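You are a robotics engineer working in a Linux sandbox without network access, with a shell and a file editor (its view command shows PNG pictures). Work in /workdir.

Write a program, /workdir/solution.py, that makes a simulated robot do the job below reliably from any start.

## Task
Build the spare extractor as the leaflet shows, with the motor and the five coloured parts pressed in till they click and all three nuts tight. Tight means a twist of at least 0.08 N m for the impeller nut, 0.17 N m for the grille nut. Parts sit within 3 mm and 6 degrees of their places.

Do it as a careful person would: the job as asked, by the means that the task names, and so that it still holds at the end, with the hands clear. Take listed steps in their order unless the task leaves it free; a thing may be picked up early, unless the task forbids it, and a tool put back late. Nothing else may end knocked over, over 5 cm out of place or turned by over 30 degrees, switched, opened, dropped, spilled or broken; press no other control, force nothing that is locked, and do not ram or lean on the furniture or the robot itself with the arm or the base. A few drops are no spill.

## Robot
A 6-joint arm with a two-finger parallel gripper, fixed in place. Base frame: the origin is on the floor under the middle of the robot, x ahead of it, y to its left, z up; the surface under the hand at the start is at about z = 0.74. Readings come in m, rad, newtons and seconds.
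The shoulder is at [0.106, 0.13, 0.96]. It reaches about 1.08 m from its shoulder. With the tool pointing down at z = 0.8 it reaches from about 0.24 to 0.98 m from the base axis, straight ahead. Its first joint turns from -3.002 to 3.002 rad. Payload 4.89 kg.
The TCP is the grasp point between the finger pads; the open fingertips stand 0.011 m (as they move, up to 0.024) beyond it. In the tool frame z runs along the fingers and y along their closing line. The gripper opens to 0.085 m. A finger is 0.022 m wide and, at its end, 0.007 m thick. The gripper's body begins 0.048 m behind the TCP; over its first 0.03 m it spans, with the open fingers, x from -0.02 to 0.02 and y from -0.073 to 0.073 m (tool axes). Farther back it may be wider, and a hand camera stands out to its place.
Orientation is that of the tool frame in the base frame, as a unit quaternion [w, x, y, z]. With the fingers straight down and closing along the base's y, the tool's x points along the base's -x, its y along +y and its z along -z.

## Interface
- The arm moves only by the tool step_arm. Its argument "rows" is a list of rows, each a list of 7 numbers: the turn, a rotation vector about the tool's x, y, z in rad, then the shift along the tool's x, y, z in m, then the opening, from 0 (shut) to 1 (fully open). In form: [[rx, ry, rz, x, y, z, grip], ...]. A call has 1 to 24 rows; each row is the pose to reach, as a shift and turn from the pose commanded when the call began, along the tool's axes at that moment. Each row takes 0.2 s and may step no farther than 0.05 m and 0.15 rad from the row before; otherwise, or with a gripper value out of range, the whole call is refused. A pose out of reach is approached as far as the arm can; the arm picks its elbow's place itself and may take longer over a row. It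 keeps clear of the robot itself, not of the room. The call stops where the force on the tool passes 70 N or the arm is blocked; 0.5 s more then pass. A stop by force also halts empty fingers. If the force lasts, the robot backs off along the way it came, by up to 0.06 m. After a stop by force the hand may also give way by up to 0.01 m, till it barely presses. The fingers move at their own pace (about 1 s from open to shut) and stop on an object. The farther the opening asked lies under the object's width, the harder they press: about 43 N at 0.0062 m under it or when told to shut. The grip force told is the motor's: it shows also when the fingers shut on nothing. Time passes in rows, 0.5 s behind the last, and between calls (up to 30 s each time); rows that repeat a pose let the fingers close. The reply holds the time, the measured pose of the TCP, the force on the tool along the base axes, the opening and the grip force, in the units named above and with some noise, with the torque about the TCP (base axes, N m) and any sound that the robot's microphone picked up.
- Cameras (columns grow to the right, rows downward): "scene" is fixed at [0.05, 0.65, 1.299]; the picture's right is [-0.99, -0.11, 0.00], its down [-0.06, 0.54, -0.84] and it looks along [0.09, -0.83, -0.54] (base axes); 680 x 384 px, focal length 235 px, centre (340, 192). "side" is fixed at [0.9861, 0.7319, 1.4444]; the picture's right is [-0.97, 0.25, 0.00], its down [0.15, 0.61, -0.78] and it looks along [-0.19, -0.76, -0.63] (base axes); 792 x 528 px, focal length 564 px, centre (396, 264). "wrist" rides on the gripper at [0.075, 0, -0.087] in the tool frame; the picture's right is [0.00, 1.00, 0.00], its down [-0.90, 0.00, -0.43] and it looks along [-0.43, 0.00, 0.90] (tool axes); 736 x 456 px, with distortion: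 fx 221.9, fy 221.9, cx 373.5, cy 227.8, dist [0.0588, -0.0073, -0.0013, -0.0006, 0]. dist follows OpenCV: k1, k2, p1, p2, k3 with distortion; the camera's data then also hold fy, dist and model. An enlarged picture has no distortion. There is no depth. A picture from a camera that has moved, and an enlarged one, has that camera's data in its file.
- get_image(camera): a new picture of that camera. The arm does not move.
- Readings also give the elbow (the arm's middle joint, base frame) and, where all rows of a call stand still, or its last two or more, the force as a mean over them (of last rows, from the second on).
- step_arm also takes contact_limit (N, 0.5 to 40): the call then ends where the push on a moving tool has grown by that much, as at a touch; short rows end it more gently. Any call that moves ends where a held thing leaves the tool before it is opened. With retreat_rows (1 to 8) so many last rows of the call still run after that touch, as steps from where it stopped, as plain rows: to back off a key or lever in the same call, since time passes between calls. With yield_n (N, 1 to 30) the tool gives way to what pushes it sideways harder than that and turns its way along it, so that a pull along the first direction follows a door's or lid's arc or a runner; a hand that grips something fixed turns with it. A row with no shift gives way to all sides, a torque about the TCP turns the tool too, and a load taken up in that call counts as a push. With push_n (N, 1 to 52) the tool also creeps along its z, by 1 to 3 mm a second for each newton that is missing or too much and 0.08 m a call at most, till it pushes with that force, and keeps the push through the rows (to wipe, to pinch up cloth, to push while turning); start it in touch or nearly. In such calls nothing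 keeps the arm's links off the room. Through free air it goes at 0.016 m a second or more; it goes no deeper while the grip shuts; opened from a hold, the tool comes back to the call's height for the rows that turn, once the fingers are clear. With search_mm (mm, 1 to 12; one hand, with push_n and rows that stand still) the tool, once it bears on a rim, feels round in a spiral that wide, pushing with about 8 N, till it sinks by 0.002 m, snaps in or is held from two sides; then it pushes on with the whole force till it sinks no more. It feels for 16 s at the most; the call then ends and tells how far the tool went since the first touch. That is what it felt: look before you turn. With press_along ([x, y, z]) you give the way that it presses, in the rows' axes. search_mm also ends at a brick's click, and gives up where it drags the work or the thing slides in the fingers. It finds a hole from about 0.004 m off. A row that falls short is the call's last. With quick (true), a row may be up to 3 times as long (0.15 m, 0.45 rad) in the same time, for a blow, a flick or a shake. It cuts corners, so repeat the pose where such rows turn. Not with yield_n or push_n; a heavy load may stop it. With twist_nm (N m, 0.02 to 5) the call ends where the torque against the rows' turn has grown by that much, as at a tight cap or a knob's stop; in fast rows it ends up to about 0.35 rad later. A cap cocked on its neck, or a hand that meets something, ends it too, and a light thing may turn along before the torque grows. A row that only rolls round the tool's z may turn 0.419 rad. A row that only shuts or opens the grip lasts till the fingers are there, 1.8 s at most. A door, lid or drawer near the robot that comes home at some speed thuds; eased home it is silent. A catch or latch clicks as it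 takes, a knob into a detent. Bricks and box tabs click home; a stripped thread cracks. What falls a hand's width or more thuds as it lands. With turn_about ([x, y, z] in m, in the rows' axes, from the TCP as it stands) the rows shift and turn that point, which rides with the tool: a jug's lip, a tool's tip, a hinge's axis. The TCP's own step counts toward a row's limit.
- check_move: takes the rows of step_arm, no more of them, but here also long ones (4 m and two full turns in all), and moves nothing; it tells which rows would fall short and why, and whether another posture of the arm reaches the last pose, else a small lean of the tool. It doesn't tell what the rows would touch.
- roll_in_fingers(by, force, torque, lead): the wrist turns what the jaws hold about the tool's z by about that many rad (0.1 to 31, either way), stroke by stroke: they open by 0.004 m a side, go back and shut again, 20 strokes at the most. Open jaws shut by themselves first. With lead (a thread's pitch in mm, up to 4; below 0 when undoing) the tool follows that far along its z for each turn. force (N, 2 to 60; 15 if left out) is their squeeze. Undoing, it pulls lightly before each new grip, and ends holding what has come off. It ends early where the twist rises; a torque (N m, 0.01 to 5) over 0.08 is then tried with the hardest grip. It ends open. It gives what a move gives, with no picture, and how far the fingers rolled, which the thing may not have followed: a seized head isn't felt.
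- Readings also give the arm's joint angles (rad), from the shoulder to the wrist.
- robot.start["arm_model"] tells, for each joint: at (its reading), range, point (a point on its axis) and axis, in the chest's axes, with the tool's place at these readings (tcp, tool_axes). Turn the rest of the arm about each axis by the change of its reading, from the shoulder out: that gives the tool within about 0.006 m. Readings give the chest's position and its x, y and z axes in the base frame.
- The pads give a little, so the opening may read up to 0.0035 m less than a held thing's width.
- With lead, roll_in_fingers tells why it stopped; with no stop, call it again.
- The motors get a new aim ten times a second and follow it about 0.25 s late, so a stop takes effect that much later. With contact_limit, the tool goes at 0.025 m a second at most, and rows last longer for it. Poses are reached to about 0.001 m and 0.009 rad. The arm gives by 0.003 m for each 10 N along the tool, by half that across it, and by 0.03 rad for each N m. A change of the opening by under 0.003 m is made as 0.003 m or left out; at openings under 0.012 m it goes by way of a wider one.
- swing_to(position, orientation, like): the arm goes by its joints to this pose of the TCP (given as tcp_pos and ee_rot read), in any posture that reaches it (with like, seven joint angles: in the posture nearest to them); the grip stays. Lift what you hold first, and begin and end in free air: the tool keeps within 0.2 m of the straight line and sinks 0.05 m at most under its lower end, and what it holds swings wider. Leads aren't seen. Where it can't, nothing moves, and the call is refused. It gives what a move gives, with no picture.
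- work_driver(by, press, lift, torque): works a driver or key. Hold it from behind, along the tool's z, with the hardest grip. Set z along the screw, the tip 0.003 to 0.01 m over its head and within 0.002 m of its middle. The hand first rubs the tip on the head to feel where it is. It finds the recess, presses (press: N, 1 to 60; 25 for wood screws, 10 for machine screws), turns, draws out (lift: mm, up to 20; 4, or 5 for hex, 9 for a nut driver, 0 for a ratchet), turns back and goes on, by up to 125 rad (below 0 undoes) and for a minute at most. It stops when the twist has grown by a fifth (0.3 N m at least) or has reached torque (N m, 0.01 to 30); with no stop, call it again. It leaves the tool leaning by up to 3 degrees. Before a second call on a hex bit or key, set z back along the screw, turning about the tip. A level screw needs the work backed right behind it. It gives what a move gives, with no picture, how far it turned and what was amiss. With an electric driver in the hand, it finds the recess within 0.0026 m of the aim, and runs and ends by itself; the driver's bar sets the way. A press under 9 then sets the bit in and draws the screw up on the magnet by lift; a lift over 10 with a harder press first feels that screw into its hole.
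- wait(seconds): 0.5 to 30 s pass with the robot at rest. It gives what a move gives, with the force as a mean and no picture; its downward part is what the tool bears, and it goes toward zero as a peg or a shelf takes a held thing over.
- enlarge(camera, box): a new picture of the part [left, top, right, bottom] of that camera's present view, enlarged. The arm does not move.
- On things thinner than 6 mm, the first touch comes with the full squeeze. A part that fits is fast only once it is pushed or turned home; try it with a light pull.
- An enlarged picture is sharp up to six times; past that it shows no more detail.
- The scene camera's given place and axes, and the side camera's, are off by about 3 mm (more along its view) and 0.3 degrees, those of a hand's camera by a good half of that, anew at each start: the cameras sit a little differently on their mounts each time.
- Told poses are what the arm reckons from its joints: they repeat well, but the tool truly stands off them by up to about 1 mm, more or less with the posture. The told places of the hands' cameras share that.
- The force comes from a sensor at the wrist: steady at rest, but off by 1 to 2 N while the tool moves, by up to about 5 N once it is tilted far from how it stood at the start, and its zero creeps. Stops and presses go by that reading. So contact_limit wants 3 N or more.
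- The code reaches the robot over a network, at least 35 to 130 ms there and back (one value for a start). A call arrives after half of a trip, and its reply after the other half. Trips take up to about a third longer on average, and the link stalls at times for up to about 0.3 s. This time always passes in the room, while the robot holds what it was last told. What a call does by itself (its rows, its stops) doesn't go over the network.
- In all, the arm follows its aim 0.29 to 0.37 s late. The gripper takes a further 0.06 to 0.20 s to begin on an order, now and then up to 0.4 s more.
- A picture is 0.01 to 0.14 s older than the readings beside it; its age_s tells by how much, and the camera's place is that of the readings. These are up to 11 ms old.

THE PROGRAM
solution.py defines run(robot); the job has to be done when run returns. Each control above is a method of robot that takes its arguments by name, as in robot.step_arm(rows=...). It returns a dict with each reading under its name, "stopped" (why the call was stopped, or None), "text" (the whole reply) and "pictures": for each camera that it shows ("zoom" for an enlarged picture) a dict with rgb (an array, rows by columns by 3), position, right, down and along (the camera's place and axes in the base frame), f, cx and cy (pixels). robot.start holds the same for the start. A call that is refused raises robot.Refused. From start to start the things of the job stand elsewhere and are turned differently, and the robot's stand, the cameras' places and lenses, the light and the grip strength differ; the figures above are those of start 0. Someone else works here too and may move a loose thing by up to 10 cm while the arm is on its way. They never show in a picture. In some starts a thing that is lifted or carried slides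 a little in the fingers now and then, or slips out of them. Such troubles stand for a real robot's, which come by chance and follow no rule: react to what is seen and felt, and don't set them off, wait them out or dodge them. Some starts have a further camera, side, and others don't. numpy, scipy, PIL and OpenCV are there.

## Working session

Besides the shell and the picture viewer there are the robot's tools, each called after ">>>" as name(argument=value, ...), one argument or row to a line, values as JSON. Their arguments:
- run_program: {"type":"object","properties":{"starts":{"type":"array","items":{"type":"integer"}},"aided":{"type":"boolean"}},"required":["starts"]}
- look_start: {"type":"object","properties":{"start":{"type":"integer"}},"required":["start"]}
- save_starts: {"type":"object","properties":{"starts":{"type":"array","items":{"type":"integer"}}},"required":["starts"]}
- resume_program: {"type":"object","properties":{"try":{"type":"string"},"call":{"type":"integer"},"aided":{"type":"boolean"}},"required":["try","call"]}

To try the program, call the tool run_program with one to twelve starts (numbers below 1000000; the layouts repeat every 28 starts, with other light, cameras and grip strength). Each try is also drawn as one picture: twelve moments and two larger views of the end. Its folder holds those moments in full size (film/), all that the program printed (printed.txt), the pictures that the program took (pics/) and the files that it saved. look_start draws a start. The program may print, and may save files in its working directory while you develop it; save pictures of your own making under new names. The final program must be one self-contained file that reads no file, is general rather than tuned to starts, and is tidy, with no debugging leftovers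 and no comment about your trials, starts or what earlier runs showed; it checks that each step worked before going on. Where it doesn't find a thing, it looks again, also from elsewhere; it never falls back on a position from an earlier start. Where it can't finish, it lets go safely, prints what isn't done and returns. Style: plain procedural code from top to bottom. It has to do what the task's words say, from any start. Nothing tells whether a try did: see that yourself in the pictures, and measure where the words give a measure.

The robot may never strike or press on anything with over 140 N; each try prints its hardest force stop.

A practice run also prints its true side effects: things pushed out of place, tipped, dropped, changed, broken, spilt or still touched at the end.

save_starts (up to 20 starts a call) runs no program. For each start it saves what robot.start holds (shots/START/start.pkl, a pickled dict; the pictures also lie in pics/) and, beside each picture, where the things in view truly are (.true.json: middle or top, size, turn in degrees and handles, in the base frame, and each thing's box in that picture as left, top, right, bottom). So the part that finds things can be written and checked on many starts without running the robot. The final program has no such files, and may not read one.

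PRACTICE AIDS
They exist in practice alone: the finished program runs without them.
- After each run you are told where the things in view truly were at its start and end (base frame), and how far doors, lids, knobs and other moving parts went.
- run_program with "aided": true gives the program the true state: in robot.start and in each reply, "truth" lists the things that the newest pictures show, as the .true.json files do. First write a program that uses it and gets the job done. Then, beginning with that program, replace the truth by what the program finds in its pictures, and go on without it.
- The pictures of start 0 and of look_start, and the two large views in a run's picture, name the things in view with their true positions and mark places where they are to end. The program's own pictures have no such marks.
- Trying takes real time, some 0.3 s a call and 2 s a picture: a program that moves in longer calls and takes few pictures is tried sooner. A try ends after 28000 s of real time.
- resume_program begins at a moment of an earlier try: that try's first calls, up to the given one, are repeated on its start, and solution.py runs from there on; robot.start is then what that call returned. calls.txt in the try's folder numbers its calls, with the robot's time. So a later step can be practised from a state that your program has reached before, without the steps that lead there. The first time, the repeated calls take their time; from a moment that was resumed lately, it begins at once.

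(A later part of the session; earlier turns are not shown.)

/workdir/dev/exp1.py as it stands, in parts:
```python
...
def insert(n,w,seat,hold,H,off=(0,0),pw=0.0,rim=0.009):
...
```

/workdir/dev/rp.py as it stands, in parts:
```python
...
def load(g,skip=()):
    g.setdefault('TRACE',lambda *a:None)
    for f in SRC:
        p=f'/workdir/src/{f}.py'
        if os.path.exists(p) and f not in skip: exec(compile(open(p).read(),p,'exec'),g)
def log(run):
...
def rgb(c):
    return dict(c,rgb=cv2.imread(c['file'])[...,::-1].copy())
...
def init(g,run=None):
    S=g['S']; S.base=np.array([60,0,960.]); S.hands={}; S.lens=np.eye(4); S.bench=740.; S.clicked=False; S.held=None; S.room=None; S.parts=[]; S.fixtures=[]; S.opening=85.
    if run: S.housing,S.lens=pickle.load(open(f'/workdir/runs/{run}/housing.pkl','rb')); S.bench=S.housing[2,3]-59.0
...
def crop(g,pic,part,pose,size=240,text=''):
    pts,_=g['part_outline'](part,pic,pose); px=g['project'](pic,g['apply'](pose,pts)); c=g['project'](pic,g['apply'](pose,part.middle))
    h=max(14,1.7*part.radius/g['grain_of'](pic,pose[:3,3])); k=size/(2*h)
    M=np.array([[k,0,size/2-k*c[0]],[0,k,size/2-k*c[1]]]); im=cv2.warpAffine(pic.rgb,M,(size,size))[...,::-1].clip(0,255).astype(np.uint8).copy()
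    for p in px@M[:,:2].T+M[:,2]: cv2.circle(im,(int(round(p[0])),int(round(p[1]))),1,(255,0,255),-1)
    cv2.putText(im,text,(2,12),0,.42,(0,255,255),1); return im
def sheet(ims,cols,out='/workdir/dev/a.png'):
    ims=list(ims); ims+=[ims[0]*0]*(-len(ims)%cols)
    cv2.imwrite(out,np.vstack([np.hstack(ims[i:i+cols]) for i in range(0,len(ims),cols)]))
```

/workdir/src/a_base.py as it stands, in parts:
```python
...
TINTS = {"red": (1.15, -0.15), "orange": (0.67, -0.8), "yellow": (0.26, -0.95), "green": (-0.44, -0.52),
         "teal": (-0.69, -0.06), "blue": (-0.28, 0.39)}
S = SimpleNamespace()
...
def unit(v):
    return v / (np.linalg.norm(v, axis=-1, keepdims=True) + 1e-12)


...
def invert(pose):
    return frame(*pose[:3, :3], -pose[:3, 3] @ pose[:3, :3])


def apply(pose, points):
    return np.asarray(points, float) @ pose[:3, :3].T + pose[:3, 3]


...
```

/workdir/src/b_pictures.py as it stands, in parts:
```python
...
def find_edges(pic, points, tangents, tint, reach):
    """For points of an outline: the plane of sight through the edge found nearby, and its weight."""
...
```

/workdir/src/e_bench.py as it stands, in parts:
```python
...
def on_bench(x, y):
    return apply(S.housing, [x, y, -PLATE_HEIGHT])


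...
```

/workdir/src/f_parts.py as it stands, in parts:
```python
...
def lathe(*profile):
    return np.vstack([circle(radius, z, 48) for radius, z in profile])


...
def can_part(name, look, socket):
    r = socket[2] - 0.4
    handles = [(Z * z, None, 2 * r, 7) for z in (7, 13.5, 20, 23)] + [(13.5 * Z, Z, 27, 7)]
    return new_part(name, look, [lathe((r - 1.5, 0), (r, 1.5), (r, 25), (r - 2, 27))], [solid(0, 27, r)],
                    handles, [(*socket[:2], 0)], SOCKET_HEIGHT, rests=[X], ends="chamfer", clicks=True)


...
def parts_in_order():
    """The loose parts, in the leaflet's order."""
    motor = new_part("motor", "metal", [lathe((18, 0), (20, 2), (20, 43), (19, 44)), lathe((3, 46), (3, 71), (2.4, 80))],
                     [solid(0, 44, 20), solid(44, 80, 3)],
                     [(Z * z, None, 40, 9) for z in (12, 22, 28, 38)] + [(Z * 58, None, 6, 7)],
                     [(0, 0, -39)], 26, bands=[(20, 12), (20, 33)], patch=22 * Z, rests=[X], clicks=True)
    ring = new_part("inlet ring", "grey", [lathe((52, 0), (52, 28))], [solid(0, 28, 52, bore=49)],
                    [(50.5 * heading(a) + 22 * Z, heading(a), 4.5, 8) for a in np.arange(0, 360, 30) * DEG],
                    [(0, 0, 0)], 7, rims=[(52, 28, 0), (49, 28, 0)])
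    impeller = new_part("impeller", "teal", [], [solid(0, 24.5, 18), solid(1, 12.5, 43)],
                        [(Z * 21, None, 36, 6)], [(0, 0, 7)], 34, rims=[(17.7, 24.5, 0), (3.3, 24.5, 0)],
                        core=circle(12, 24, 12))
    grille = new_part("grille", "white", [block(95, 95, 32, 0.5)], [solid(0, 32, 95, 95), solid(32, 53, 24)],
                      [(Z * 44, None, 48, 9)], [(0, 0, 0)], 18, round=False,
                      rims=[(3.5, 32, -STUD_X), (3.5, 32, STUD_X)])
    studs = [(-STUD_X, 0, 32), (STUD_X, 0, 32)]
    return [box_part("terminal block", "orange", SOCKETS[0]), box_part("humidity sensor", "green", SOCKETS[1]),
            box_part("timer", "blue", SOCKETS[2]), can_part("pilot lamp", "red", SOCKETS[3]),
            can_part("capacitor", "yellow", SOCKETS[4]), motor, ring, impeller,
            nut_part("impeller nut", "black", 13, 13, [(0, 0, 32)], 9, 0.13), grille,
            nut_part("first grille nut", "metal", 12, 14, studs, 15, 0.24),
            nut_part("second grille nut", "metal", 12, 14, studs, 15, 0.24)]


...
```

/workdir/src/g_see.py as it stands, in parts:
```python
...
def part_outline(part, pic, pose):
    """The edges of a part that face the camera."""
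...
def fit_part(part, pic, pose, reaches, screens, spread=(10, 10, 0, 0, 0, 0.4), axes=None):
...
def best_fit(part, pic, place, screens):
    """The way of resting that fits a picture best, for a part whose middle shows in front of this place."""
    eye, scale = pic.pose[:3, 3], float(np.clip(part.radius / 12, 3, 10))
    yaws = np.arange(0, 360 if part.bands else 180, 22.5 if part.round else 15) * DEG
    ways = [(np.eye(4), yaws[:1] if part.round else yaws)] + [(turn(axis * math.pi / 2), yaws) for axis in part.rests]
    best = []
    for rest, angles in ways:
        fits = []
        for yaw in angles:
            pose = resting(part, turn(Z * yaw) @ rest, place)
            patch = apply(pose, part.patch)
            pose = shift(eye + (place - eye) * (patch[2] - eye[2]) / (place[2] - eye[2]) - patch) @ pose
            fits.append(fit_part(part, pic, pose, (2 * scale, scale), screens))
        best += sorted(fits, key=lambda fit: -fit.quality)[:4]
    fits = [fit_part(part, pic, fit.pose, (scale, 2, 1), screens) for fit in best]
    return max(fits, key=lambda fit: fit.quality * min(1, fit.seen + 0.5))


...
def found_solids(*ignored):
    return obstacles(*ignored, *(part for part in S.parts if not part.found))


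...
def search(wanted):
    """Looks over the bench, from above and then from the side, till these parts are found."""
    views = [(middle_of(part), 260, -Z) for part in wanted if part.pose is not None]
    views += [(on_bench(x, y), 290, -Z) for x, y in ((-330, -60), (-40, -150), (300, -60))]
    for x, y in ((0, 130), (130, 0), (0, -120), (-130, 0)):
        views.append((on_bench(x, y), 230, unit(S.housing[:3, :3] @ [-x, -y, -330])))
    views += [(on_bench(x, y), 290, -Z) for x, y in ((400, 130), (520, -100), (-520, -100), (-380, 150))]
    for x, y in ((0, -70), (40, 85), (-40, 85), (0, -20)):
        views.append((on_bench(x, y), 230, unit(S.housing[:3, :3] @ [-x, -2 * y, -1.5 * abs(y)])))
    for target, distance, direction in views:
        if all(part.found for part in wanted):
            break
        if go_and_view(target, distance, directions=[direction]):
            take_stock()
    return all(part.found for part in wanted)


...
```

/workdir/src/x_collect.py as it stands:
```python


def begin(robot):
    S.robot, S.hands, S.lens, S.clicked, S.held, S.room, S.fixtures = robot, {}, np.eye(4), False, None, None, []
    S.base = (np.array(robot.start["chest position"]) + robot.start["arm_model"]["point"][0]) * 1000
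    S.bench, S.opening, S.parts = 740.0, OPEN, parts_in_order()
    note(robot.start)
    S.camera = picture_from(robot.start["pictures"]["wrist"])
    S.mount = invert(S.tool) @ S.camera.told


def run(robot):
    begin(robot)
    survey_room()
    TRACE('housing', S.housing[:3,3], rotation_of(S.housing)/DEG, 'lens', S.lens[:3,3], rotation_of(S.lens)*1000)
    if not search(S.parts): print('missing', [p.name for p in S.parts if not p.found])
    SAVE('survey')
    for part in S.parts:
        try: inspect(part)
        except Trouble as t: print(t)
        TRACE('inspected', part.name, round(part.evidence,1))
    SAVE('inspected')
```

```bash
cd /workdir; cat > dev/crops.py <<'E'
import sys,pickle,cv2,re; sys.path.insert(0,'/workdir/dev'); from rp import sheet
pat=re.compile(sys.argv[1]); ims=[]
for run in sys.argv[2:]:
    for n,k,m,j in pickle.load(open(f'/workdir/runs/{run}/crops.pkl','rb')):
        if pat.search(f'{n} {k} {m}'): ims.append(cv2.imdecode(j,1))
print(len(ims)); sheet(ims[:54],9)
E
cat runs/018_start3/trace.txt | cut -c1-170; grep -v "identify" runs/018_start9/trace.txt | cut -c1-170; grep motor runs/018_start9/trace.txt; python dev/crops.py . 018_start3 018_start9
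```

```text
26 housing [ 727.27 -234.57  799.02] [  -0.     0.  -135.2] lens [ 0.17 -0.32 -0.52] [-0.14  0.62  0.12]
29 identify capacitor q 0.85 sup 0.85 like 1.00 out 0.00 seen 1.00 up 0.00 grain 0.25 err [ 0.03  0.89 -0.01] 0.40
29 chamfer capacitor 109 108 -0.10
30 identify pilot lamp q 0.75 sup 0.75 like 1.00 out 0.00 seen 1.00 up 0.00 grain 0.27 err [ 0.39  1.04 -0.01] 0.40
30 chamfer pilot lamp 139 129 -0.18
31 identify grille q 0.82 sup 0.83 like 0.98 out 0.00 seen 0.73 up 1.00 grain 1.14 err [ 1.21  1.97 -0.52] 0.40
32 identify motor q 0.44 sup 0.61 like 0.75 out 0.06 seen 1.00 up 0.00 grain 0.33 err [ 0.93  1.06 -0.  ] 0.40
33 identify impeller nut q 0.04 sup 0.66 like 0.06 out 0.00 seen 1.00 up 1.00 grain 0.27 err [-357.15  -66.47   -0.52] 0.40
34 identify impeller nut q 0.03 sup 0.22 like 0.12 out 0.00 seen 1.00 up -0.00 grain 0.23 err [-349.59 -170.06   -6.96] 0.84
35 identify first grille nut q 0.87 sup 0.87 like 1.00 out 0.00 seen 1.00 up 1.00 grain 0.24 err [ 1.06  1.2  -0.02] 0.40
36 identify second grille nut q 0.38 sup 0.69 like 0.72 out 0.35 seen 1.00 up 1.00 grain 0.27 err [ 1.62  1.99 -0.02] 0.40
39 identify impeller q 0.53 sup 0.53 like 1.00 out 0.00 seen 1.00 up 1.00 grain 0.34 err [ 2.41  1.79 -0.27] 0.40
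40 identify terminal block q 0.77 sup 0.82 like 0.95 out 0.00 seen 0.95 up 0.00 grain 0.37 err [ 2.6   0.26 -0.02] 0.40
40 letter terminal block 0.96 1.00
41 identify impeller nut q 0.64 sup 0.64 like 1.00 out 0.00 seen 1.00 up 1.00 grain 0.27 err [ 1.17  0.18 -0.52] 0.40
44 identify inlet ring q 0.55 sup 0.60 like 0.91 out 0.00 seen 1.00 up 1.00 grain 0.41 err [ 1.75  0.47 -0.02] 0.40
45 identify impeller nut q 0.73 sup 0.73 like 1.00 out 0.00 seen 1.00 up 1.00 grain 0.25 err [ 0.48  0.11 -0.52] 0.40
48 identify timer q 0.60 sup 0.60 like 1.00 out 0.00 seen 1.00 up 0.00 grain 0.26 err [ 2.2   1.09 -0.02] 0.40
48 letter timer 0.96 1.00
49 identify humidity sensor q 0.79 sup 0.79 like 1.00 out 0.00 seen 1.00 up -0.00 grain 0.18 err [ 1.72  1.46 -0.02] 0.40
53 identify second grille nut q 0.15 sup 0.22 like 1.00 out 0.44 seen 1.00 up 1.00 grain 0.23 err [462.43  69.5   -0.02] 0.40
58 identify second grille nut q 0.76 sup 0.87 like 1.00 out 0.18 seen 1.00 up 1.00 grain 0.18 err [ 1.48  1.54 -0.02] 0.40
62 identify terminal block q 0.95 sup 0.95 like 1.00 out 0.00 seen 1.00 up -0.00 grain 0.21 err [ 1.4  -0.15 -0.02] 0.40
62 inspected terminal block 1.40
65 identify humidity sensor q 0.88 sup 0.88 like 1.00 out 0.00 seen 1.00 up -0.00 grain 0.18 err [ 1.74  1.36 -0.02] 0.40
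67 identify humidity sensor q 0.84 sup 0.89 like 0.95 out 0.00 seen 0.66 up 0.00 grain 0.16 err [ 2.    1.45 -0.02] 0.40
70 identify humidity sensor q 0.82 sup 0.82 like 1.00 out 0.00 seen 1.00 up -0.00 grain 0.19 err [ 1.77  1.16 -0.02] 0.40
70 letter humidity sensor 0.94 1.00
70 inspected humidity sensor 1.40
73 identify timer q 0.88 sup 0.88 like 1.00 out 0.00 seen 1.00 up 0.00 grain 0.21 err [ 1.11  0.81 -0.02] 0.40
73 inspected timer 1.40
77 identify pilot lamp q 0.81 sup 0.82 like 0.99 out 0.00 seen 1.00 up 0.00 grain 0.14 err [ 0.26  1.04 -0.01] 0.40
77 chamfer pilot lamp 106 120 -0.38
79 identify pilot lamp q 0.85 sup 0.86 like 0.99 out 0.00 seen 1.00 up 0.00 grain 0.13 err [ 0.07  0.9  -0.01] 0.40
79 chamfer pilot lamp 87 103 -0.02
79 inspected pilot lamp 1.40
82 identify capacitor q 0.93 sup 0.93 like 1.00 out 0.00 seen 1.00 up 0.00 grain 0.15 err [ 0.28  1.16 -0.01] 0.40
82 chamfer capacitor 42 61 0.16
84 identify capacitor q 0.86 sup 0.86 like 1.00 out 0.00 seen 1.00 up 0.00 grain 0.14 err [-0.13  0.86 -0.01] 0.40
84 chamfer capacitor 83 101 -0.06
84 inspected capacitor 1.40
87 identify motor q 0.41 sup 0.49 like 0.99 out 0.21 seen 1.00 up 0.00 grain 0.34 err [ 0.14  1.34 -0.  ] 0.40
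87 inspected motor 0.00
90 identify inlet ring q 0.56 sup 0.71 like 0.79 out 0.00 seen 1.00 up 1.00 grain 0.42 err [ 1.55  0.76 -0.02] 0.40
90 inspected inlet ring 0.00
93 identify impeller q 0.76 sup 0.76 like 1.00 out 0.00 seen 1.00 up 1.00 grain 0.35 err [ 1.99  1.73 -0.27] 0.40
93 inspected impeller 0.00
96 identify impeller nut q 0.70 sup 0.70 like 1.00 out 0.00 seen 1.00 up 1.00 grain 0.14 err [ 0.68  0.18 -0.52] 0.40
96 inspected impeller nut 0.00
99 identify grille q 0.71 sup 0.71 like 1.00 out 0.00 seen 0.89 up 1.00 grain 1.03 err [ 1.46  1.67 -0.52] 0.40
99 inspected grille 0.00
102 identify first grille nut q 0.92 sup 0.92 like 1.00 out 0.00 seen 1.00 up 1.00 grain 0.15 err [ 0.84  1.01 -0.02] 0.40
102 inspected first grille nut 0.00
105 identify second grille nut q 0.80 sup 0.95 like 1.00 out 0.22 seen 1.00 up 1.00 grain 0.14 err [ 0.83  1.68 -0.02] 0.40
105 inspected second grille nut 0.00
25 housing [ 869.37 -162.78  798.92] [   0.      0.   -135.16] lens [-0.36  0.57  2.54] [0.91 3.32 7.51]
32 chamfer capacitor 112 92 -0.43
33 chamfer pilot lamp 144 128 -0.38
77 letter terminal block 0.93 1.00
77 inspected terminal block 1.40
82 letter humidity sensor 0.96 1.00
82 inspected humidity sensor 1.40
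87 letter timer 0.94 1.00
87 inspected timer 1.40
90 chamfer pilot lamp 92 116 0.43
90 inspected pilot lamp 1.40
93 chamfer capacitor 87 106 0.36
93 inspected capacitor 1.40
128 inspected motor 0.00
151 inspected inlet ring 0.00
154 inspected impeller 0.00
157 inspected impeller nut 0.00
160 inspected grille 0.00
163 inspected first grille nut 0.00
166 inspected second grille nut 0.00
48 identify motor q 0.33 sup 0.48 like 0.84 out 0.29 seen 0.47 up -0.00 grain 0.33 err [-49.2  -24.46   0.1 ] 0.40
105 identify motor q 0.35 sup 0.44 like 0.82 out 0.05 seen 0.49 up -0.00 grain 0.33 err [-49.41 -24.1    0.1 ] 0.40
128 inspected motor 0.00
65
```

View /workdir/dev/a.png

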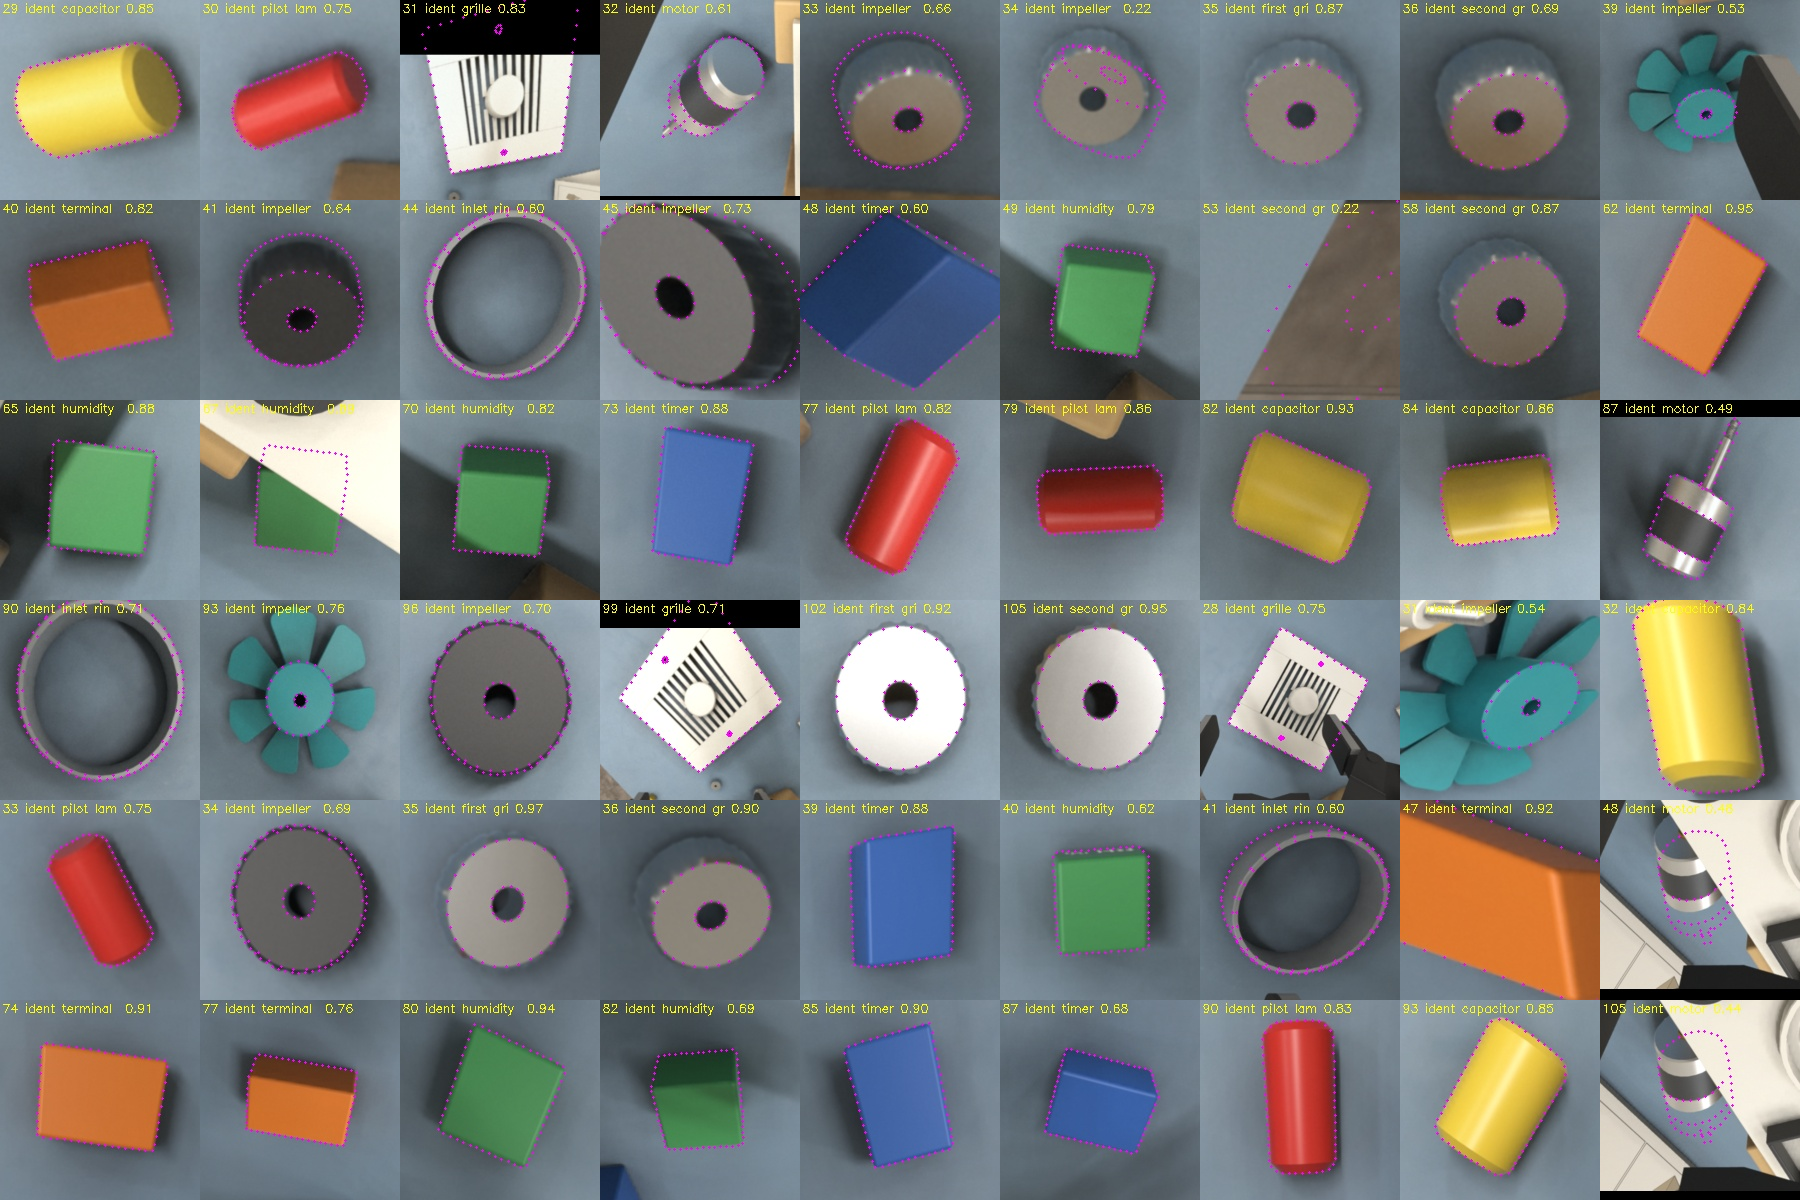

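```bash
cd /workdir; cat >> dev/rp.py <<'E'
def state(g,run,name):
    n,b=pickle.load(open(f'/workdir/runs/{run}/states.pkl','rb'))[name]; init(g); vars(g['S']).update(pickle.loads(b)); return n
def pic_at(g,run,call,L=None):
    L=L or log(run); S=g['S']
    for name,kw,r in L[:call+1]: g['note'](r)
    k,c=list(L[call][2]['pictures'].items())[0]; p=g['picture_from'](rgb(c)); p.truth=L[call][2].get('truth'); p.call=call; return p
E
cat > /tmp/t10.py <<'E'
import sys; sys.path.insert(0,'/workdir/dev'); from rp import *; load(globals())
np.set_printoptions(precision=2,suppress=True,linewidth=200)
run='018_start3'; state(globals(),run,'inspected'); ims=[]
for call,i in ((87,5),(32,5),(77,3),(84,4),(90,6),(96,8)):
    pic=pic_at(globals(),run,call); part=S.parts[i]; fit=fit_part(part,pic,part.pose,(3,2,1),found_solids(part))
    im=crop(globals(),pic,part,fit.pose,600); ims.append(im)
    pts,tg=part_outline(part,pic,fit.pose); pl=apply(fit.pose,pts); planes,w,ps=find_edges(pic,pl,tg@fit.pose[:3,:3].T,TINTS.get(part.look),1)
    e=np.sum(planes*apply(invert(pic.pose),pl),1); print(part.name,round(fit.support,2),'median',np.median(e).round(2),'w',w.mean().round(2)); 
    if i in(3,4): print(e[::2])
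sheet(ims,3)
E
python /tmp/t10.py
```

```text
motor 0.5 median 0.12 w 1.0
motor 0.61 median -0.0 w 0.94
pilot lamp 0.85 median 0.19 w 1.0
[ 0.16  0.05  0.    0.02  0.    0.   -0.01 -0.    0.03  0.18  0.18  0.22  0.22  0.22  0.21  0.21  0.21  0.21  0.21  0.21  0.2   0.19  0.18  0.18  0.18  0.17  0.15  0.15  0.15  0.13  0.04  0.02  0.01
  0.01  0.01 -0.01 -0.    0.06  0.13  0.18  0.23  0.26  0.26  0.25  0.23  0.23  0.22  0.24  0.23  0.23  0.21  0.24  0.21  0.21  0.2   0.26]
capacitor 0.89 median 0.15 w 1.0
[ 0.   -0.02 -0.02 -0.02  0.   -0.    0.02  0.02  0.11  0.17  0.2   0.2   0.18  0.18  0.18  0.2   0.21  0.2   0.21  0.22  0.21  0.2   0.19  0.2   0.2   0.28  0.13  0.07 -0.02 -0.01 -0.02 -0.   -0.
 -0.01  0.   -0.01 -0.01  0.06  0.23  0.12  0.15  0.15  0.17  0.19  0.13  0.16  0.2   0.14  0.17  0.17  0.17  0.21  0.18  0.17  0.14  0.15  0.   -0.02]
inlet ring 0.41 median 0.45 w 1.0
impeller nut 0.69 median 0.05 w 1.0
```

View /workdir/dev/a.png

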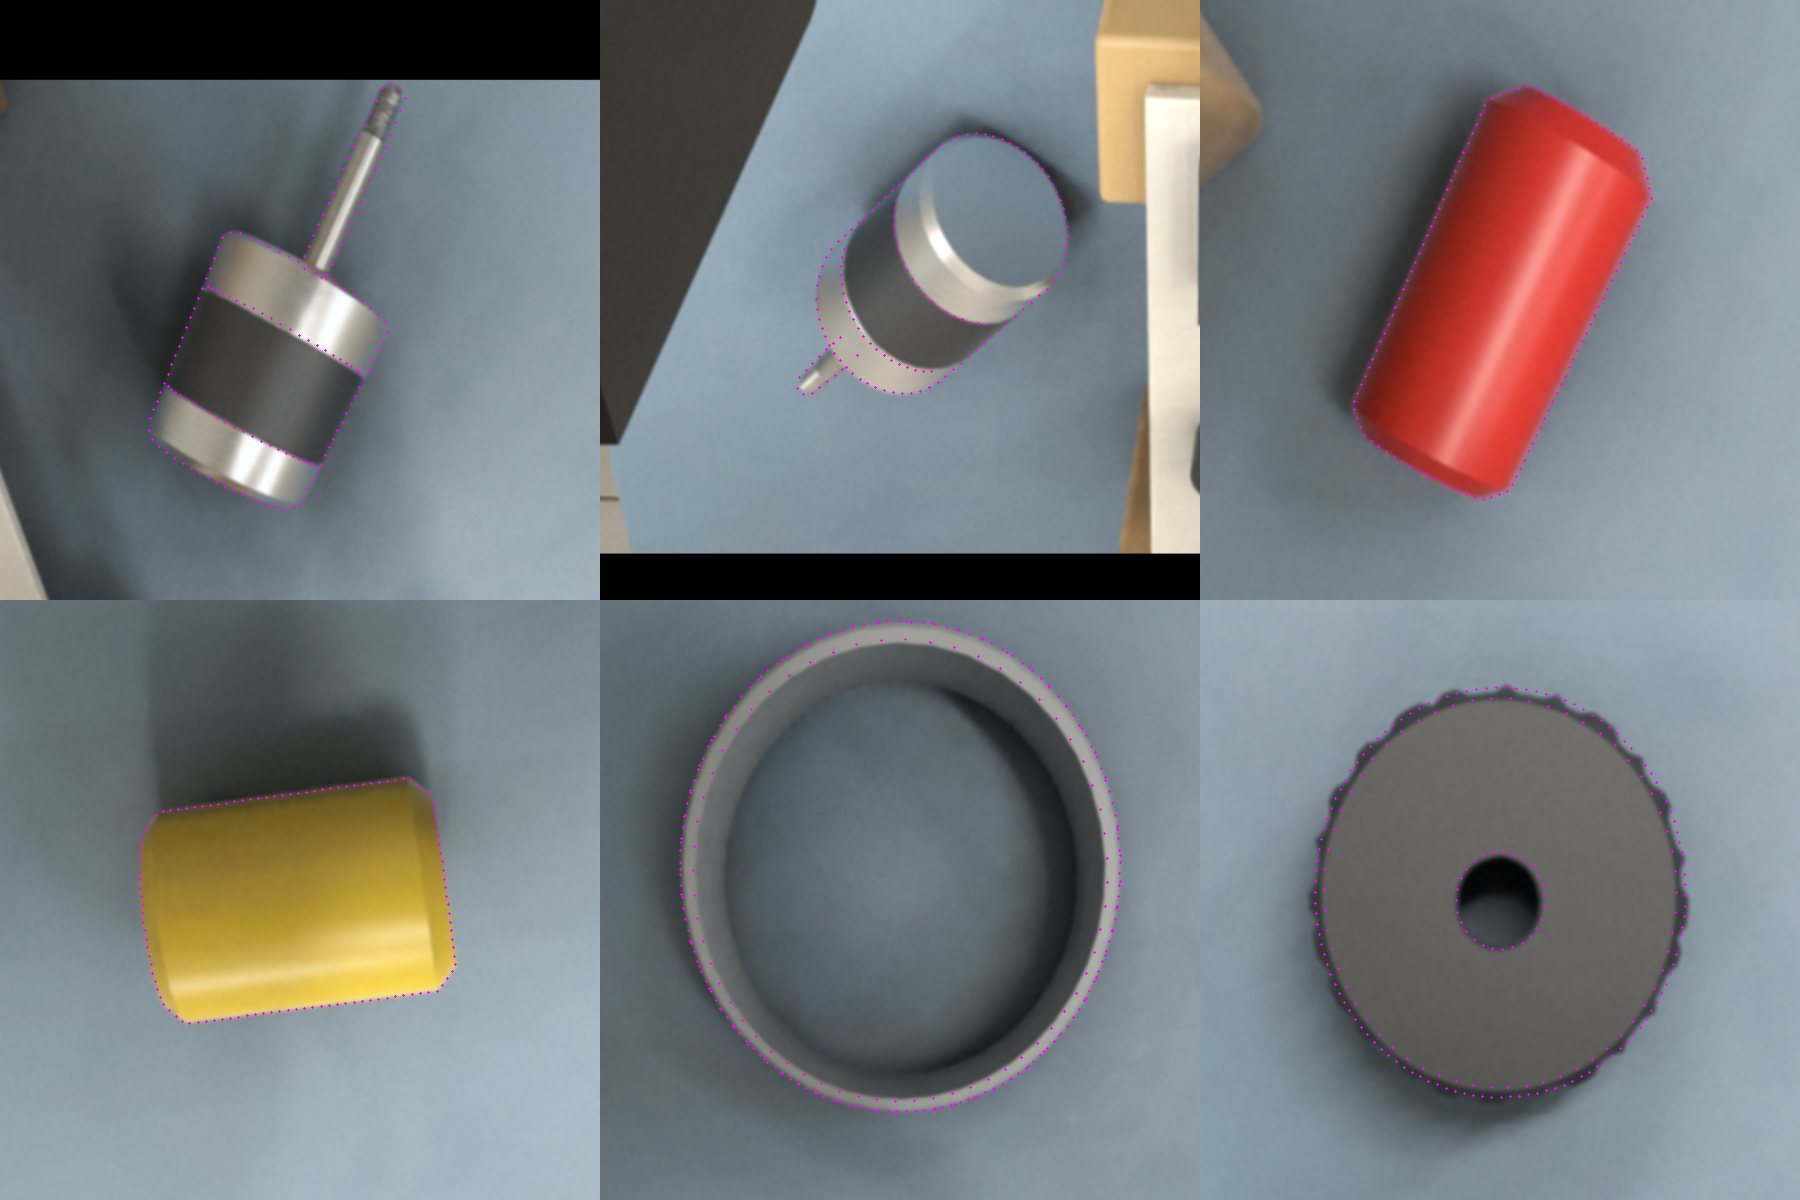

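```bash
cd /workdir; python - <<'E'
p='/workdir/src/g_see.py'; s=open(p).read()
s=s.replace('float(np.clip(part.radius / 12, 3, 10))','float(np.clip(part.radius / 6, 3, 10)) if part.hulls else 3.5')
s=s.replace('''    for x, y in ((0, 130), (130, 0), (0, -120), (-130, 0)):
        views.append((on_bench(x, y), 230, unit(S.housing[:3, :3] @ [-x, -y, -330])))''','''    for x, y in ((0, 130), (130, 0), (0, -120), (-130, 0)):
        views.append((on_bench(x, y), 190, unit(S.housing[:3, :3] @ [-x, -y, -700])))''')
open(p,'w').write(s)
p='/workdir/src/f_parts.py'; s=open(p).read()
s=s.replace('r = socket[2] - 0.4','r = socket[2] - 0.6').replace('(20, 33)]','(20, 32)]').replace('lathe((3, 46), (3, 71), (2.4, 80))','lathe((2.8, 46), (2.8, 71), (2.2, 80))')
s=s.replace('lathe((52, 0), (52, 28))','lathe((51.7, 0), (51.7, 28))').replace('rims=[(52, 28, 0), (49, 28, 0)]','rims=[(51.5, 28, 0), (48.3, 28, 0)]')
open(p,'w').write(s)
E
./build.sh a_base.py b_pictures.py c_space.py d_housing.py e_bench.py f_parts.py g_see.py x_collect.py debug.py
```

```text
1243 /workdir/solution.py
```

>>> run_program(
  starts=[1,5,8,9,11,14,15,20],
  aided=true,
)

```text
start 1: the program ran to its end; ended at 175 s after 107 calls; force stops 0; side effects: none; picture: runs/019_start1/film.png
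truly, at the start (base frame, m): inlet ring middle [0.64, -0.532, 0.754], turned 37.0 degrees; fan impeller middle [0.731, -0.411, 0.752], turned 42.0 degrees; fan grille middle [1.09, -0.027, 0.766], turned -45.0 degrees; timer module middle [0.466, -0.38, 0.751], turned -150.0 degrees; humidity sensor middle [0.503, -0.437, 0.749], turned -73.0 degrees; terminal block middle [0.511, -0.334, 0.748], turned 109.0 degrees; motor capacitor middle [0.725, -0.103, 0.75], turned 150.0 degrees; pilot lamp middle [0.845, -0.036, 0.747], turned -156.0 degrees; fan motor middle [0.668, -0.286, 0.76], turned 53.0 degrees; impeller nut middle [0.401, -0.35, 0.746], turned 60.0 degrees; grille nut middle [0.995, 0.121, 0.747], turned -25.0 degrees; grille nut middle [0.595, -0.168, 0.747], turned -35.0 degrees
truly, at the end (base frame, m): inlet ring middle [0.64, -0.532, 0.754], turned 37.0 degrees; fan impeller middle [0.731, -0.411, 0.752], turned 42.0 degrees; fan grille middle [1.09, -0.027, 0.766], turned -45.0 degrees; timer module middle [0.466, -0.38, 0.751], turned -150.0 degrees; humidity sensor middle [0.503, -0.437, 0.749], turned -73.0 degrees; terminal block middle [0.511, -0.334, 0.748], turned 109.0 degrees; motor capacitor middle [0.725, -0.103, 0.75], turned 150.0 degrees; pilot lamp middle [0.845, -0.036, 0.747], turned -156.0 degrees; fan motor middle [0.668, -0.286, 0.76], turned 53.0 degrees; impeller nut middle [0.401, -0.35, 0.746], turned 60.0 degrees; grille nut middle [0.995, 0.121, 0.747], turned -25.0 degrees; grille nut middle [0.595, -0.168, 0.747], turned -35.0 degrees
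calls 108 pictures 64 robot time 174.8 cpu 21

start 5: the program ran to its end; ended at 161 s after 100 calls; force stops 0; side effects: none; picture: runs/019_start5/film.png
truly, at the start (base frame, m): inlet ring middle [0.581, -0.565, 0.754], turned -112.0 degrees; fan impeller middle [0.706, -0.633, 0.752], turned -144.0 degrees; fan grille middle [1.117, -0.158, 0.766], turned -44.0 degrees; timer module middle [0.599, -0.405, 0.751], turned 13.0 degrees; humidity sensor middle [0.623, -0.456, 0.749], turned -146.0 degrees; terminal block middle [0.666, -0.379, 0.748], turned 124.0 degrees; motor capacitor middle [0.962, -0.047, 0.75], turned 15.0 degrees; pilot lamp middle [0.862, 0.001, 0.747], turned 45.0 degrees; fan motor middle [0.76, -0.441, 0.76], turned -75.0 degrees; impeller nut middle [0.572, -0.347, 0.746], turned 5.0 degrees; grille nut middle [0.829, -0.133, 0.747], turned 73.0 degrees; grille nut middle [0.668, -0.502, 0.747], turned -46.0 degrees
truly, at the end (base frame, m): inlet ring middle [0.581, -0.565, 0.754], turned -112.0 degrees; fan impeller middle [0.706, -0.633, 0.752], turned -144.0 degrees; fan grille middle [1.117, -0.158, 0.766], turned -44.0 degrees; timer module middle [0.599, -0.405, 0.751], turned 13.0 degrees; humidity sensor middle [0.623, -0.456, 0.749], turned -146.0 degrees; terminal block middle [0.666, -0.379, 0.748], turned 124.0 degrees; motor capacitor middle [1.036, -0.068, 0.75], turned -154.0 degrees; pilot lamp middle [0.862, 0.001, 0.747], turned 45.0 degrees; fan motor middle [0.76, -0.441, 0.76], turned -75.0 degrees; impeller nut middle [0.572, -0.347, 0.746], turned 5.0 degrees; grille nut middle [0.829, -0.133, 0.747], turned 73.0 degrees; grille nut middle [0.668, -0.502, 0.747], turned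 -46.0 degrees
calls 101 pictures 60 robot time 161.0 cpu 16

start 8: the program ran to its end; ended at 280 s after 145 calls; force stops 0; side effects: none; picture: runs/019_start8/film.png
truly, at the start (base frame, m): inlet ring middle [0.478, -0.304, 0.754], turned -54.0 degrees; fan impeller middle [0.748, -0.481, 0.752], turned -15.0 degrees; fan grille middle [1.035, 0.047, 0.766], turned 60.0 degrees; timer module middle [0.615, -0.355, 0.751], turned -71.0 degrees; humidity sensor middle [0.81, -0.277, 0.749], turned 40.0 degrees; terminal block middle [0.614, -0.12, 0.748], turned -52.0 degrees; motor capacitor middle [1.046, 0.249, 0.75], turned -46.0 degrees; pilot lamp middle [0.721, -0.057, 0.747], turned 157.0 degrees; fan motor middle [0.679, -0.254, 0.76], turned 156.0 degrees; impeller nut middle [0.921, -0.314, 0.746], turned 50.0 degrees; grille nut middle [0.922, 0.145, 0.747], turned -175.0 degrees; grille nut middle [0.752, -0.012, 0.747], turned 4.0 degrees
truly, at the end (base frame, m): inlet ring middle [0.478, -0.304, 0.754], turned -54.0 degrees; fan impeller middle [0.748, -0.481, 0.752], turned -15.0 degrees; fan grille middle [1.035, 0.047, 0.766], turned 60.0 degrees; timer module middle [0.615, -0.355, 0.751], turned -71.0 degrees; humidity sensor middle [0.81, -0.277, 0.749], turned 40.0 degrees; terminal block middle [0.614, -0.12, 0.748], turned -52.0 degrees; motor capacitor middle [0.962, 0.225, 0.75], turned -80.0 degrees; pilot lamp middle [0.721, -0.057, 0.747], turned 157.0 degrees; fan motor middle [0.679, -0.254, 0.76], turned 156.0 degrees; impeller nut middle [0.921, -0.314, 0.746], turned 50.0 degrees; grille nut middle [0.922, 0.145, 0.747], turned -175.0 degrees; grille nut middle [0.752, -0.012, 0.747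], turned 4.0 degrees
missing ['impeller']
the impeller was not found
calls 146 pictures 79 robot time 279.9 cpu 23

start 9: the program ran to its end; ended at 134 s after 87 calls; force stops 0; side effects: none; picture: runs/019_start9/film.png
truly, at the start (base frame, m): inlet ring middle [0.471, -0.432, 0.754], turned -41.0 degrees; fan impeller middle [0.801, -0.343, 0.752], turned -89.0 degrees; fan grille middle [1.087, 0.066, 0.766], turned -9.0 degrees; timer module middle [0.603, -0.408, 0.751], turned -8.0 degrees; humidity sensor middle [0.557, -0.347, 0.749], turned 78.0 degrees; terminal block middle [0.826, -0.521, 0.748], turned 94.0 degrees; motor capacitor middle [0.833, 0.055, 0.75], turned 107.0 degrees; pilot lamp middle [0.727, -0.067, 0.747], turned 131.0 degrees; fan motor middle [0.958, -0.244, 0.76], turned 115.0 degrees; impeller nut middle [0.785, -0.016, 0.746], turned -93.0 degrees; grille nut middle [0.778, -0.088, 0.747], turned -95.0 degrees; grille nut middle [0.687, -0.155, 0.747], turned -160.0 degrees
truly, at the end (base frame, m): inlet ring middle [0.471, -0.432, 0.754], turned -41.0 degrees; fan impeller middle [0.801, -0.343, 0.752], turned -89.0 degrees; fan grille middle [1.087, 0.066, 0.766], turned -9.0 degrees; timer module middle [0.603, -0.408, 0.751], turned -8.0 degrees; humidity sensor middle [0.557, -0.347, 0.749], turned 78.0 degrees; terminal block middle [0.826, -0.521, 0.748], turned 94.0 degrees; motor capacitor middle [0.833, 0.055, 0.75], turned 107.0 degrees; pilot lamp middle [0.727, -0.067, 0.747], turned 131.0 degrees; fan motor middle [0.958, -0.244, 0.76], turned 115.0 degrees; impeller nut middle [0.785, -0.016, 0.746], turned -93.0 degrees; grille nut middle [0.778, -0.088, 0.747], turned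 -95.0 degrees; grille nut middle [0.687, -0.155, 0.747], turned -160.0 degrees
calls 88 pictures 53 robot time 133.6 cpu 17

start 11: the program ran to its end; ended at 156 s after 99 calls; force stops 0; side effects: none; picture: runs/019_start11/film.png
truly, at the start (base frame, m): inlet ring middle [0.594, -0.422, 0.754], turned 48.0 degrees; fan impeller middle [0.756, -0.396, 0.752], turned -150.0 degrees; fan grille middle [1.095, 0.108, 0.766], turned 13.0 degrees; timer module middle [0.516, -0.167, 0.751], turned 146.0 degrees; humidity sensor middle [0.679, -0.097, 0.749], turned 143.0 degrees; terminal block middle [0.453, -0.232, 0.748], turned -34.0 degrees; motor capacitor middle [0.675, -0.026, 0.75], turned -97.0 degrees; pilot lamp middle [0.883, -0.002, 0.747], turned 129.0 degrees; fan motor middle [0.614, -0.284, 0.76], turned -166.0 degrees; impeller nut middle [0.697, -0.223, 0.746], turned -55.0 degrees; grille nut middle [0.903, 0.053, 0.747], turned -157.0 degrees; grille nut middle [0.736, -0.048, 0.747], turned 46.0 degrees
truly, at the end (base frame, m): inlet ring middle [0.594, -0.422, 0.754], turned 48.0 degrees; fan impeller middle [0.756, -0.396, 0.752], turned -150.0 degrees; fan grille middle [1.095, 0.108, 0.766], turned 13.0 degrees; timer module middle [0.516, -0.167, 0.751], turned 146.0 degrees; humidity sensor middle [0.679, -0.097, 0.749], turned 143.0 degrees; terminal block middle [0.453, -0.232, 0.748], turned -34.0 degrees; motor capacitor middle [0.675, -0.026, 0.75], turned -97.0 degrees; pilot lamp middle [0.883, -0.002, 0.747], turned 129.0 degrees; fan motor middle [0.614, -0.284, 0.76], turned -166.0 degrees; impeller nut middle [0.697, -0.223, 0.746], turned -55.0 degrees; grille nut middle [0.903,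 0.053, 0.747], turned -157.0 degrees; grille nut middle [0.736, -0.048, 0.747], turned 46.0 degrees
calls 100 pictures 58 robot time 155.9 cpu 15

start 14: the program ran to its end; ended at 134 s after 83 calls; force stops 0; side effects: none; picture: runs/019_start14/film.png
truly, at the start (base frame, m): inlet ring middle [0.487, -0.512, 0.754], turned 178.0 degrees; fan impeller middle [0.737, -0.569, 0.752], turned 157.0 degrees; fan grille middle [1.124, -0.053, 0.766], turned 63.0 degrees; timer module middle [0.528, -0.359, 0.751], turned -152.0 degrees; humidity sensor middle [0.641, -0.346, 0.749], turned -13.0 degrees; terminal block middle [0.696, -0.398, 0.748], turned -158.0 degrees; motor capacitor middle [0.91, -0.137, 0.75], turned 36.0 degrees; pilot lamp middle [0.804, -0.164, 0.747], turned 34.0 degrees; fan motor middle [0.707, -0.271, 0.76], turned -139.0 degrees; impeller nut middle [0.78, -0.214, 0.746], turned 94.0 degrees; grille nut middle [0.611, -0.296, 0.747], turned -39.0 degrees; grille nut middle [0.736, -0.155, 0.747], turned 157.0 degrees
truly, at the end (base frame, m): inlet ring middle [0.487, -0.512, 0.754], turned 178.0 degrees; fan impeller middle [0.737, -0.569, 0.752], turned 157.0 degrees; fan grille middle [1.124, -0.053, 0.766], turned 63.0 degrees; timer module middle [0.528, -0.359, 0.751], turned -152.0 degrees; humidity sensor middle [0.641, -0.346, 0.749], turned -13.0 degrees; terminal block middle [0.696, -0.398, 0.748], turned -158.0 degrees; motor capacitor middle [0.91, -0.137, 0.75], turned 36.0 degrees; pilot lamp middle [0.804, -0.164, 0.747], turned 34.0 degrees; fan motor middle [0.707, -0.271, 0.76], turned -139.0 degrees; impeller nut middle [0.78, -0.214, 0.746], turned 94.0 degrees; grille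 nut middle [0.611, -0.296, 0.747], turned -39.0 degrees; grille nut middle [0.736, -0.155, 0.747], turned 157.0 degrees
calls 84 pictures 50 robot time 133.2 cpu 14

start 15: the program ran to its end; ended at 149 s after 95 calls; force stops 0; side effects: none; picture: runs/019_start15/film.png
truly, at the start (base frame, m): inlet ring middle [0.718, -0.446, 0.754], turned 118.0 degrees; fan impeller middle [0.87, -0.175, 0.752], turned 89.0 degrees; fan grille middle [0.717, 0.249, 0.766], turned -106.0 degrees; timer module middle [0.856, -0.048, 0.751], turned 175.0 degrees; humidity sensor middle [0.711, -0.165, 0.749], turned -58.0 degrees; terminal block middle [0.596, -0.387, 0.748], turned -111.0 degrees; motor capacitor middle [0.604, 0.083, 0.75], turned -37.0 degrees; pilot lamp middle [0.524, 0.159, 0.747], turned 120.0 degrees; fan motor middle [0.716, -0.267, 0.76], turned -24.0 degrees; impeller nut middle [0.516, 0.081, 0.746], turned 86.0 degrees; grille nut middle [0.553, -0.157, 0.747], turned 99.0 degrees; grille nut middle [0.604, 0.004, 0.747], turned 134.0 degrees
truly, at the end (base frame, m): inlet ring middle [0.718, -0.446, 0.754], turned 118.0 degrees; fan impeller middle [0.87, -0.175, 0.752], turned 89.0 degrees; fan grille middle [0.717, 0.249, 0.766], turned -106.0 degrees; timer module middle [0.856, -0.048, 0.751], turned 175.0 degrees; humidity sensor middle [0.711, -0.165, 0.749], turned -58.0 degrees; terminal block middle [0.596, -0.387, 0.748], turned -111.0 degrees; motor capacitor middle [0.604, 0.083, 0.75], turned -37.0 degrees; pilot lamp middle [0.524, 0.159, 0.747], turned 120.0 degrees; fan motor middle [0.716, -0.267, 0.76], turned -24.0 degrees; impeller nut middle [0.516, 0.081, 0.746], turned 86.0 degrees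; grille nut middle [0.553, -0.157, 0.747], turned 99.0 degrees; grille nut middle [0.604, 0.004, 0.747], turned 134.0 degrees
calls 96 pictures 58 robot time 148.9 cpu 20

start 20: the program ran to its end; ended at 151 s after 95 calls; force stops 0; side effects: none; picture: runs/019_start20/film.png
truly, at the start (base frame, m): inlet ring middle [0.599, -0.379, 0.754], turned -107.0 degrees; fan impeller middle [0.468, -0.106, 0.752], turned -123.0 degrees; fan grille middle [0.957, 0.116, 0.766], turned -92.0 degrees; timer module middle [0.796, -0.239, 0.751], turned -84.0 degrees; humidity sensor middle [0.346, -0.25, 0.749], turned -42.0 degrees; terminal block middle [0.414, -0.251, 0.748], turned -147.0 degrees; motor capacitor middle [0.68, 0.044, 0.75], turned 158.0 degrees; pilot lamp middle [0.821, 0.248, 0.747], turned 106.0 degrees; fan motor middle [0.57, -0.175, 0.76], turned -152.0 degrees; impeller nut middle [0.634, -0.225, 0.746], turned -70.0 degrees; grille nut middle [0.657, 0.143, 0.747], turned 112.0 degrees; grille nut middle [0.766, 0.039, 0.747], turned 105.0 degrees
truly, at the end (base frame, m): inlet ring middle [0.599, -0.379, 0.754], turned -107.0 degrees; fan impeller middle [0.468, -0.106, 0.752], turned -123.0 degrees; fan grille middle [0.957, 0.116, 0.766], turned -92.0 degrees; timer module middle [0.796, -0.239, 0.751], turned -84.0 degrees; humidity sensor middle [0.346, -0.25, 0.749], turned -42.0 degrees; terminal block middle [0.414, -0.251, 0.748], turned -147.0 degrees; motor capacitor middle [0.68, 0.044, 0.75], turned 158.0 degrees; pilot lamp middle [0.821, 0.248, 0.747], turned 106.0 degrees; fan motor middle [0.503, -0.242, 0.76], turned 127.0 degrees; impeller nut middle [0.634, -0.225, 0.746], turned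 -70.0 degrees; grille nut middle [0.657, 0.143, 0.747], turned 112.0 degrees; grille nut middle [0.766, 0.039, 0.747], turned 105.0 degrees; extractor fan leaflet middle [0.928, -0.349, 0.873], turned -126.0 degrees
calls 96 pictures 57 robot time 151.3 cpu 16
```

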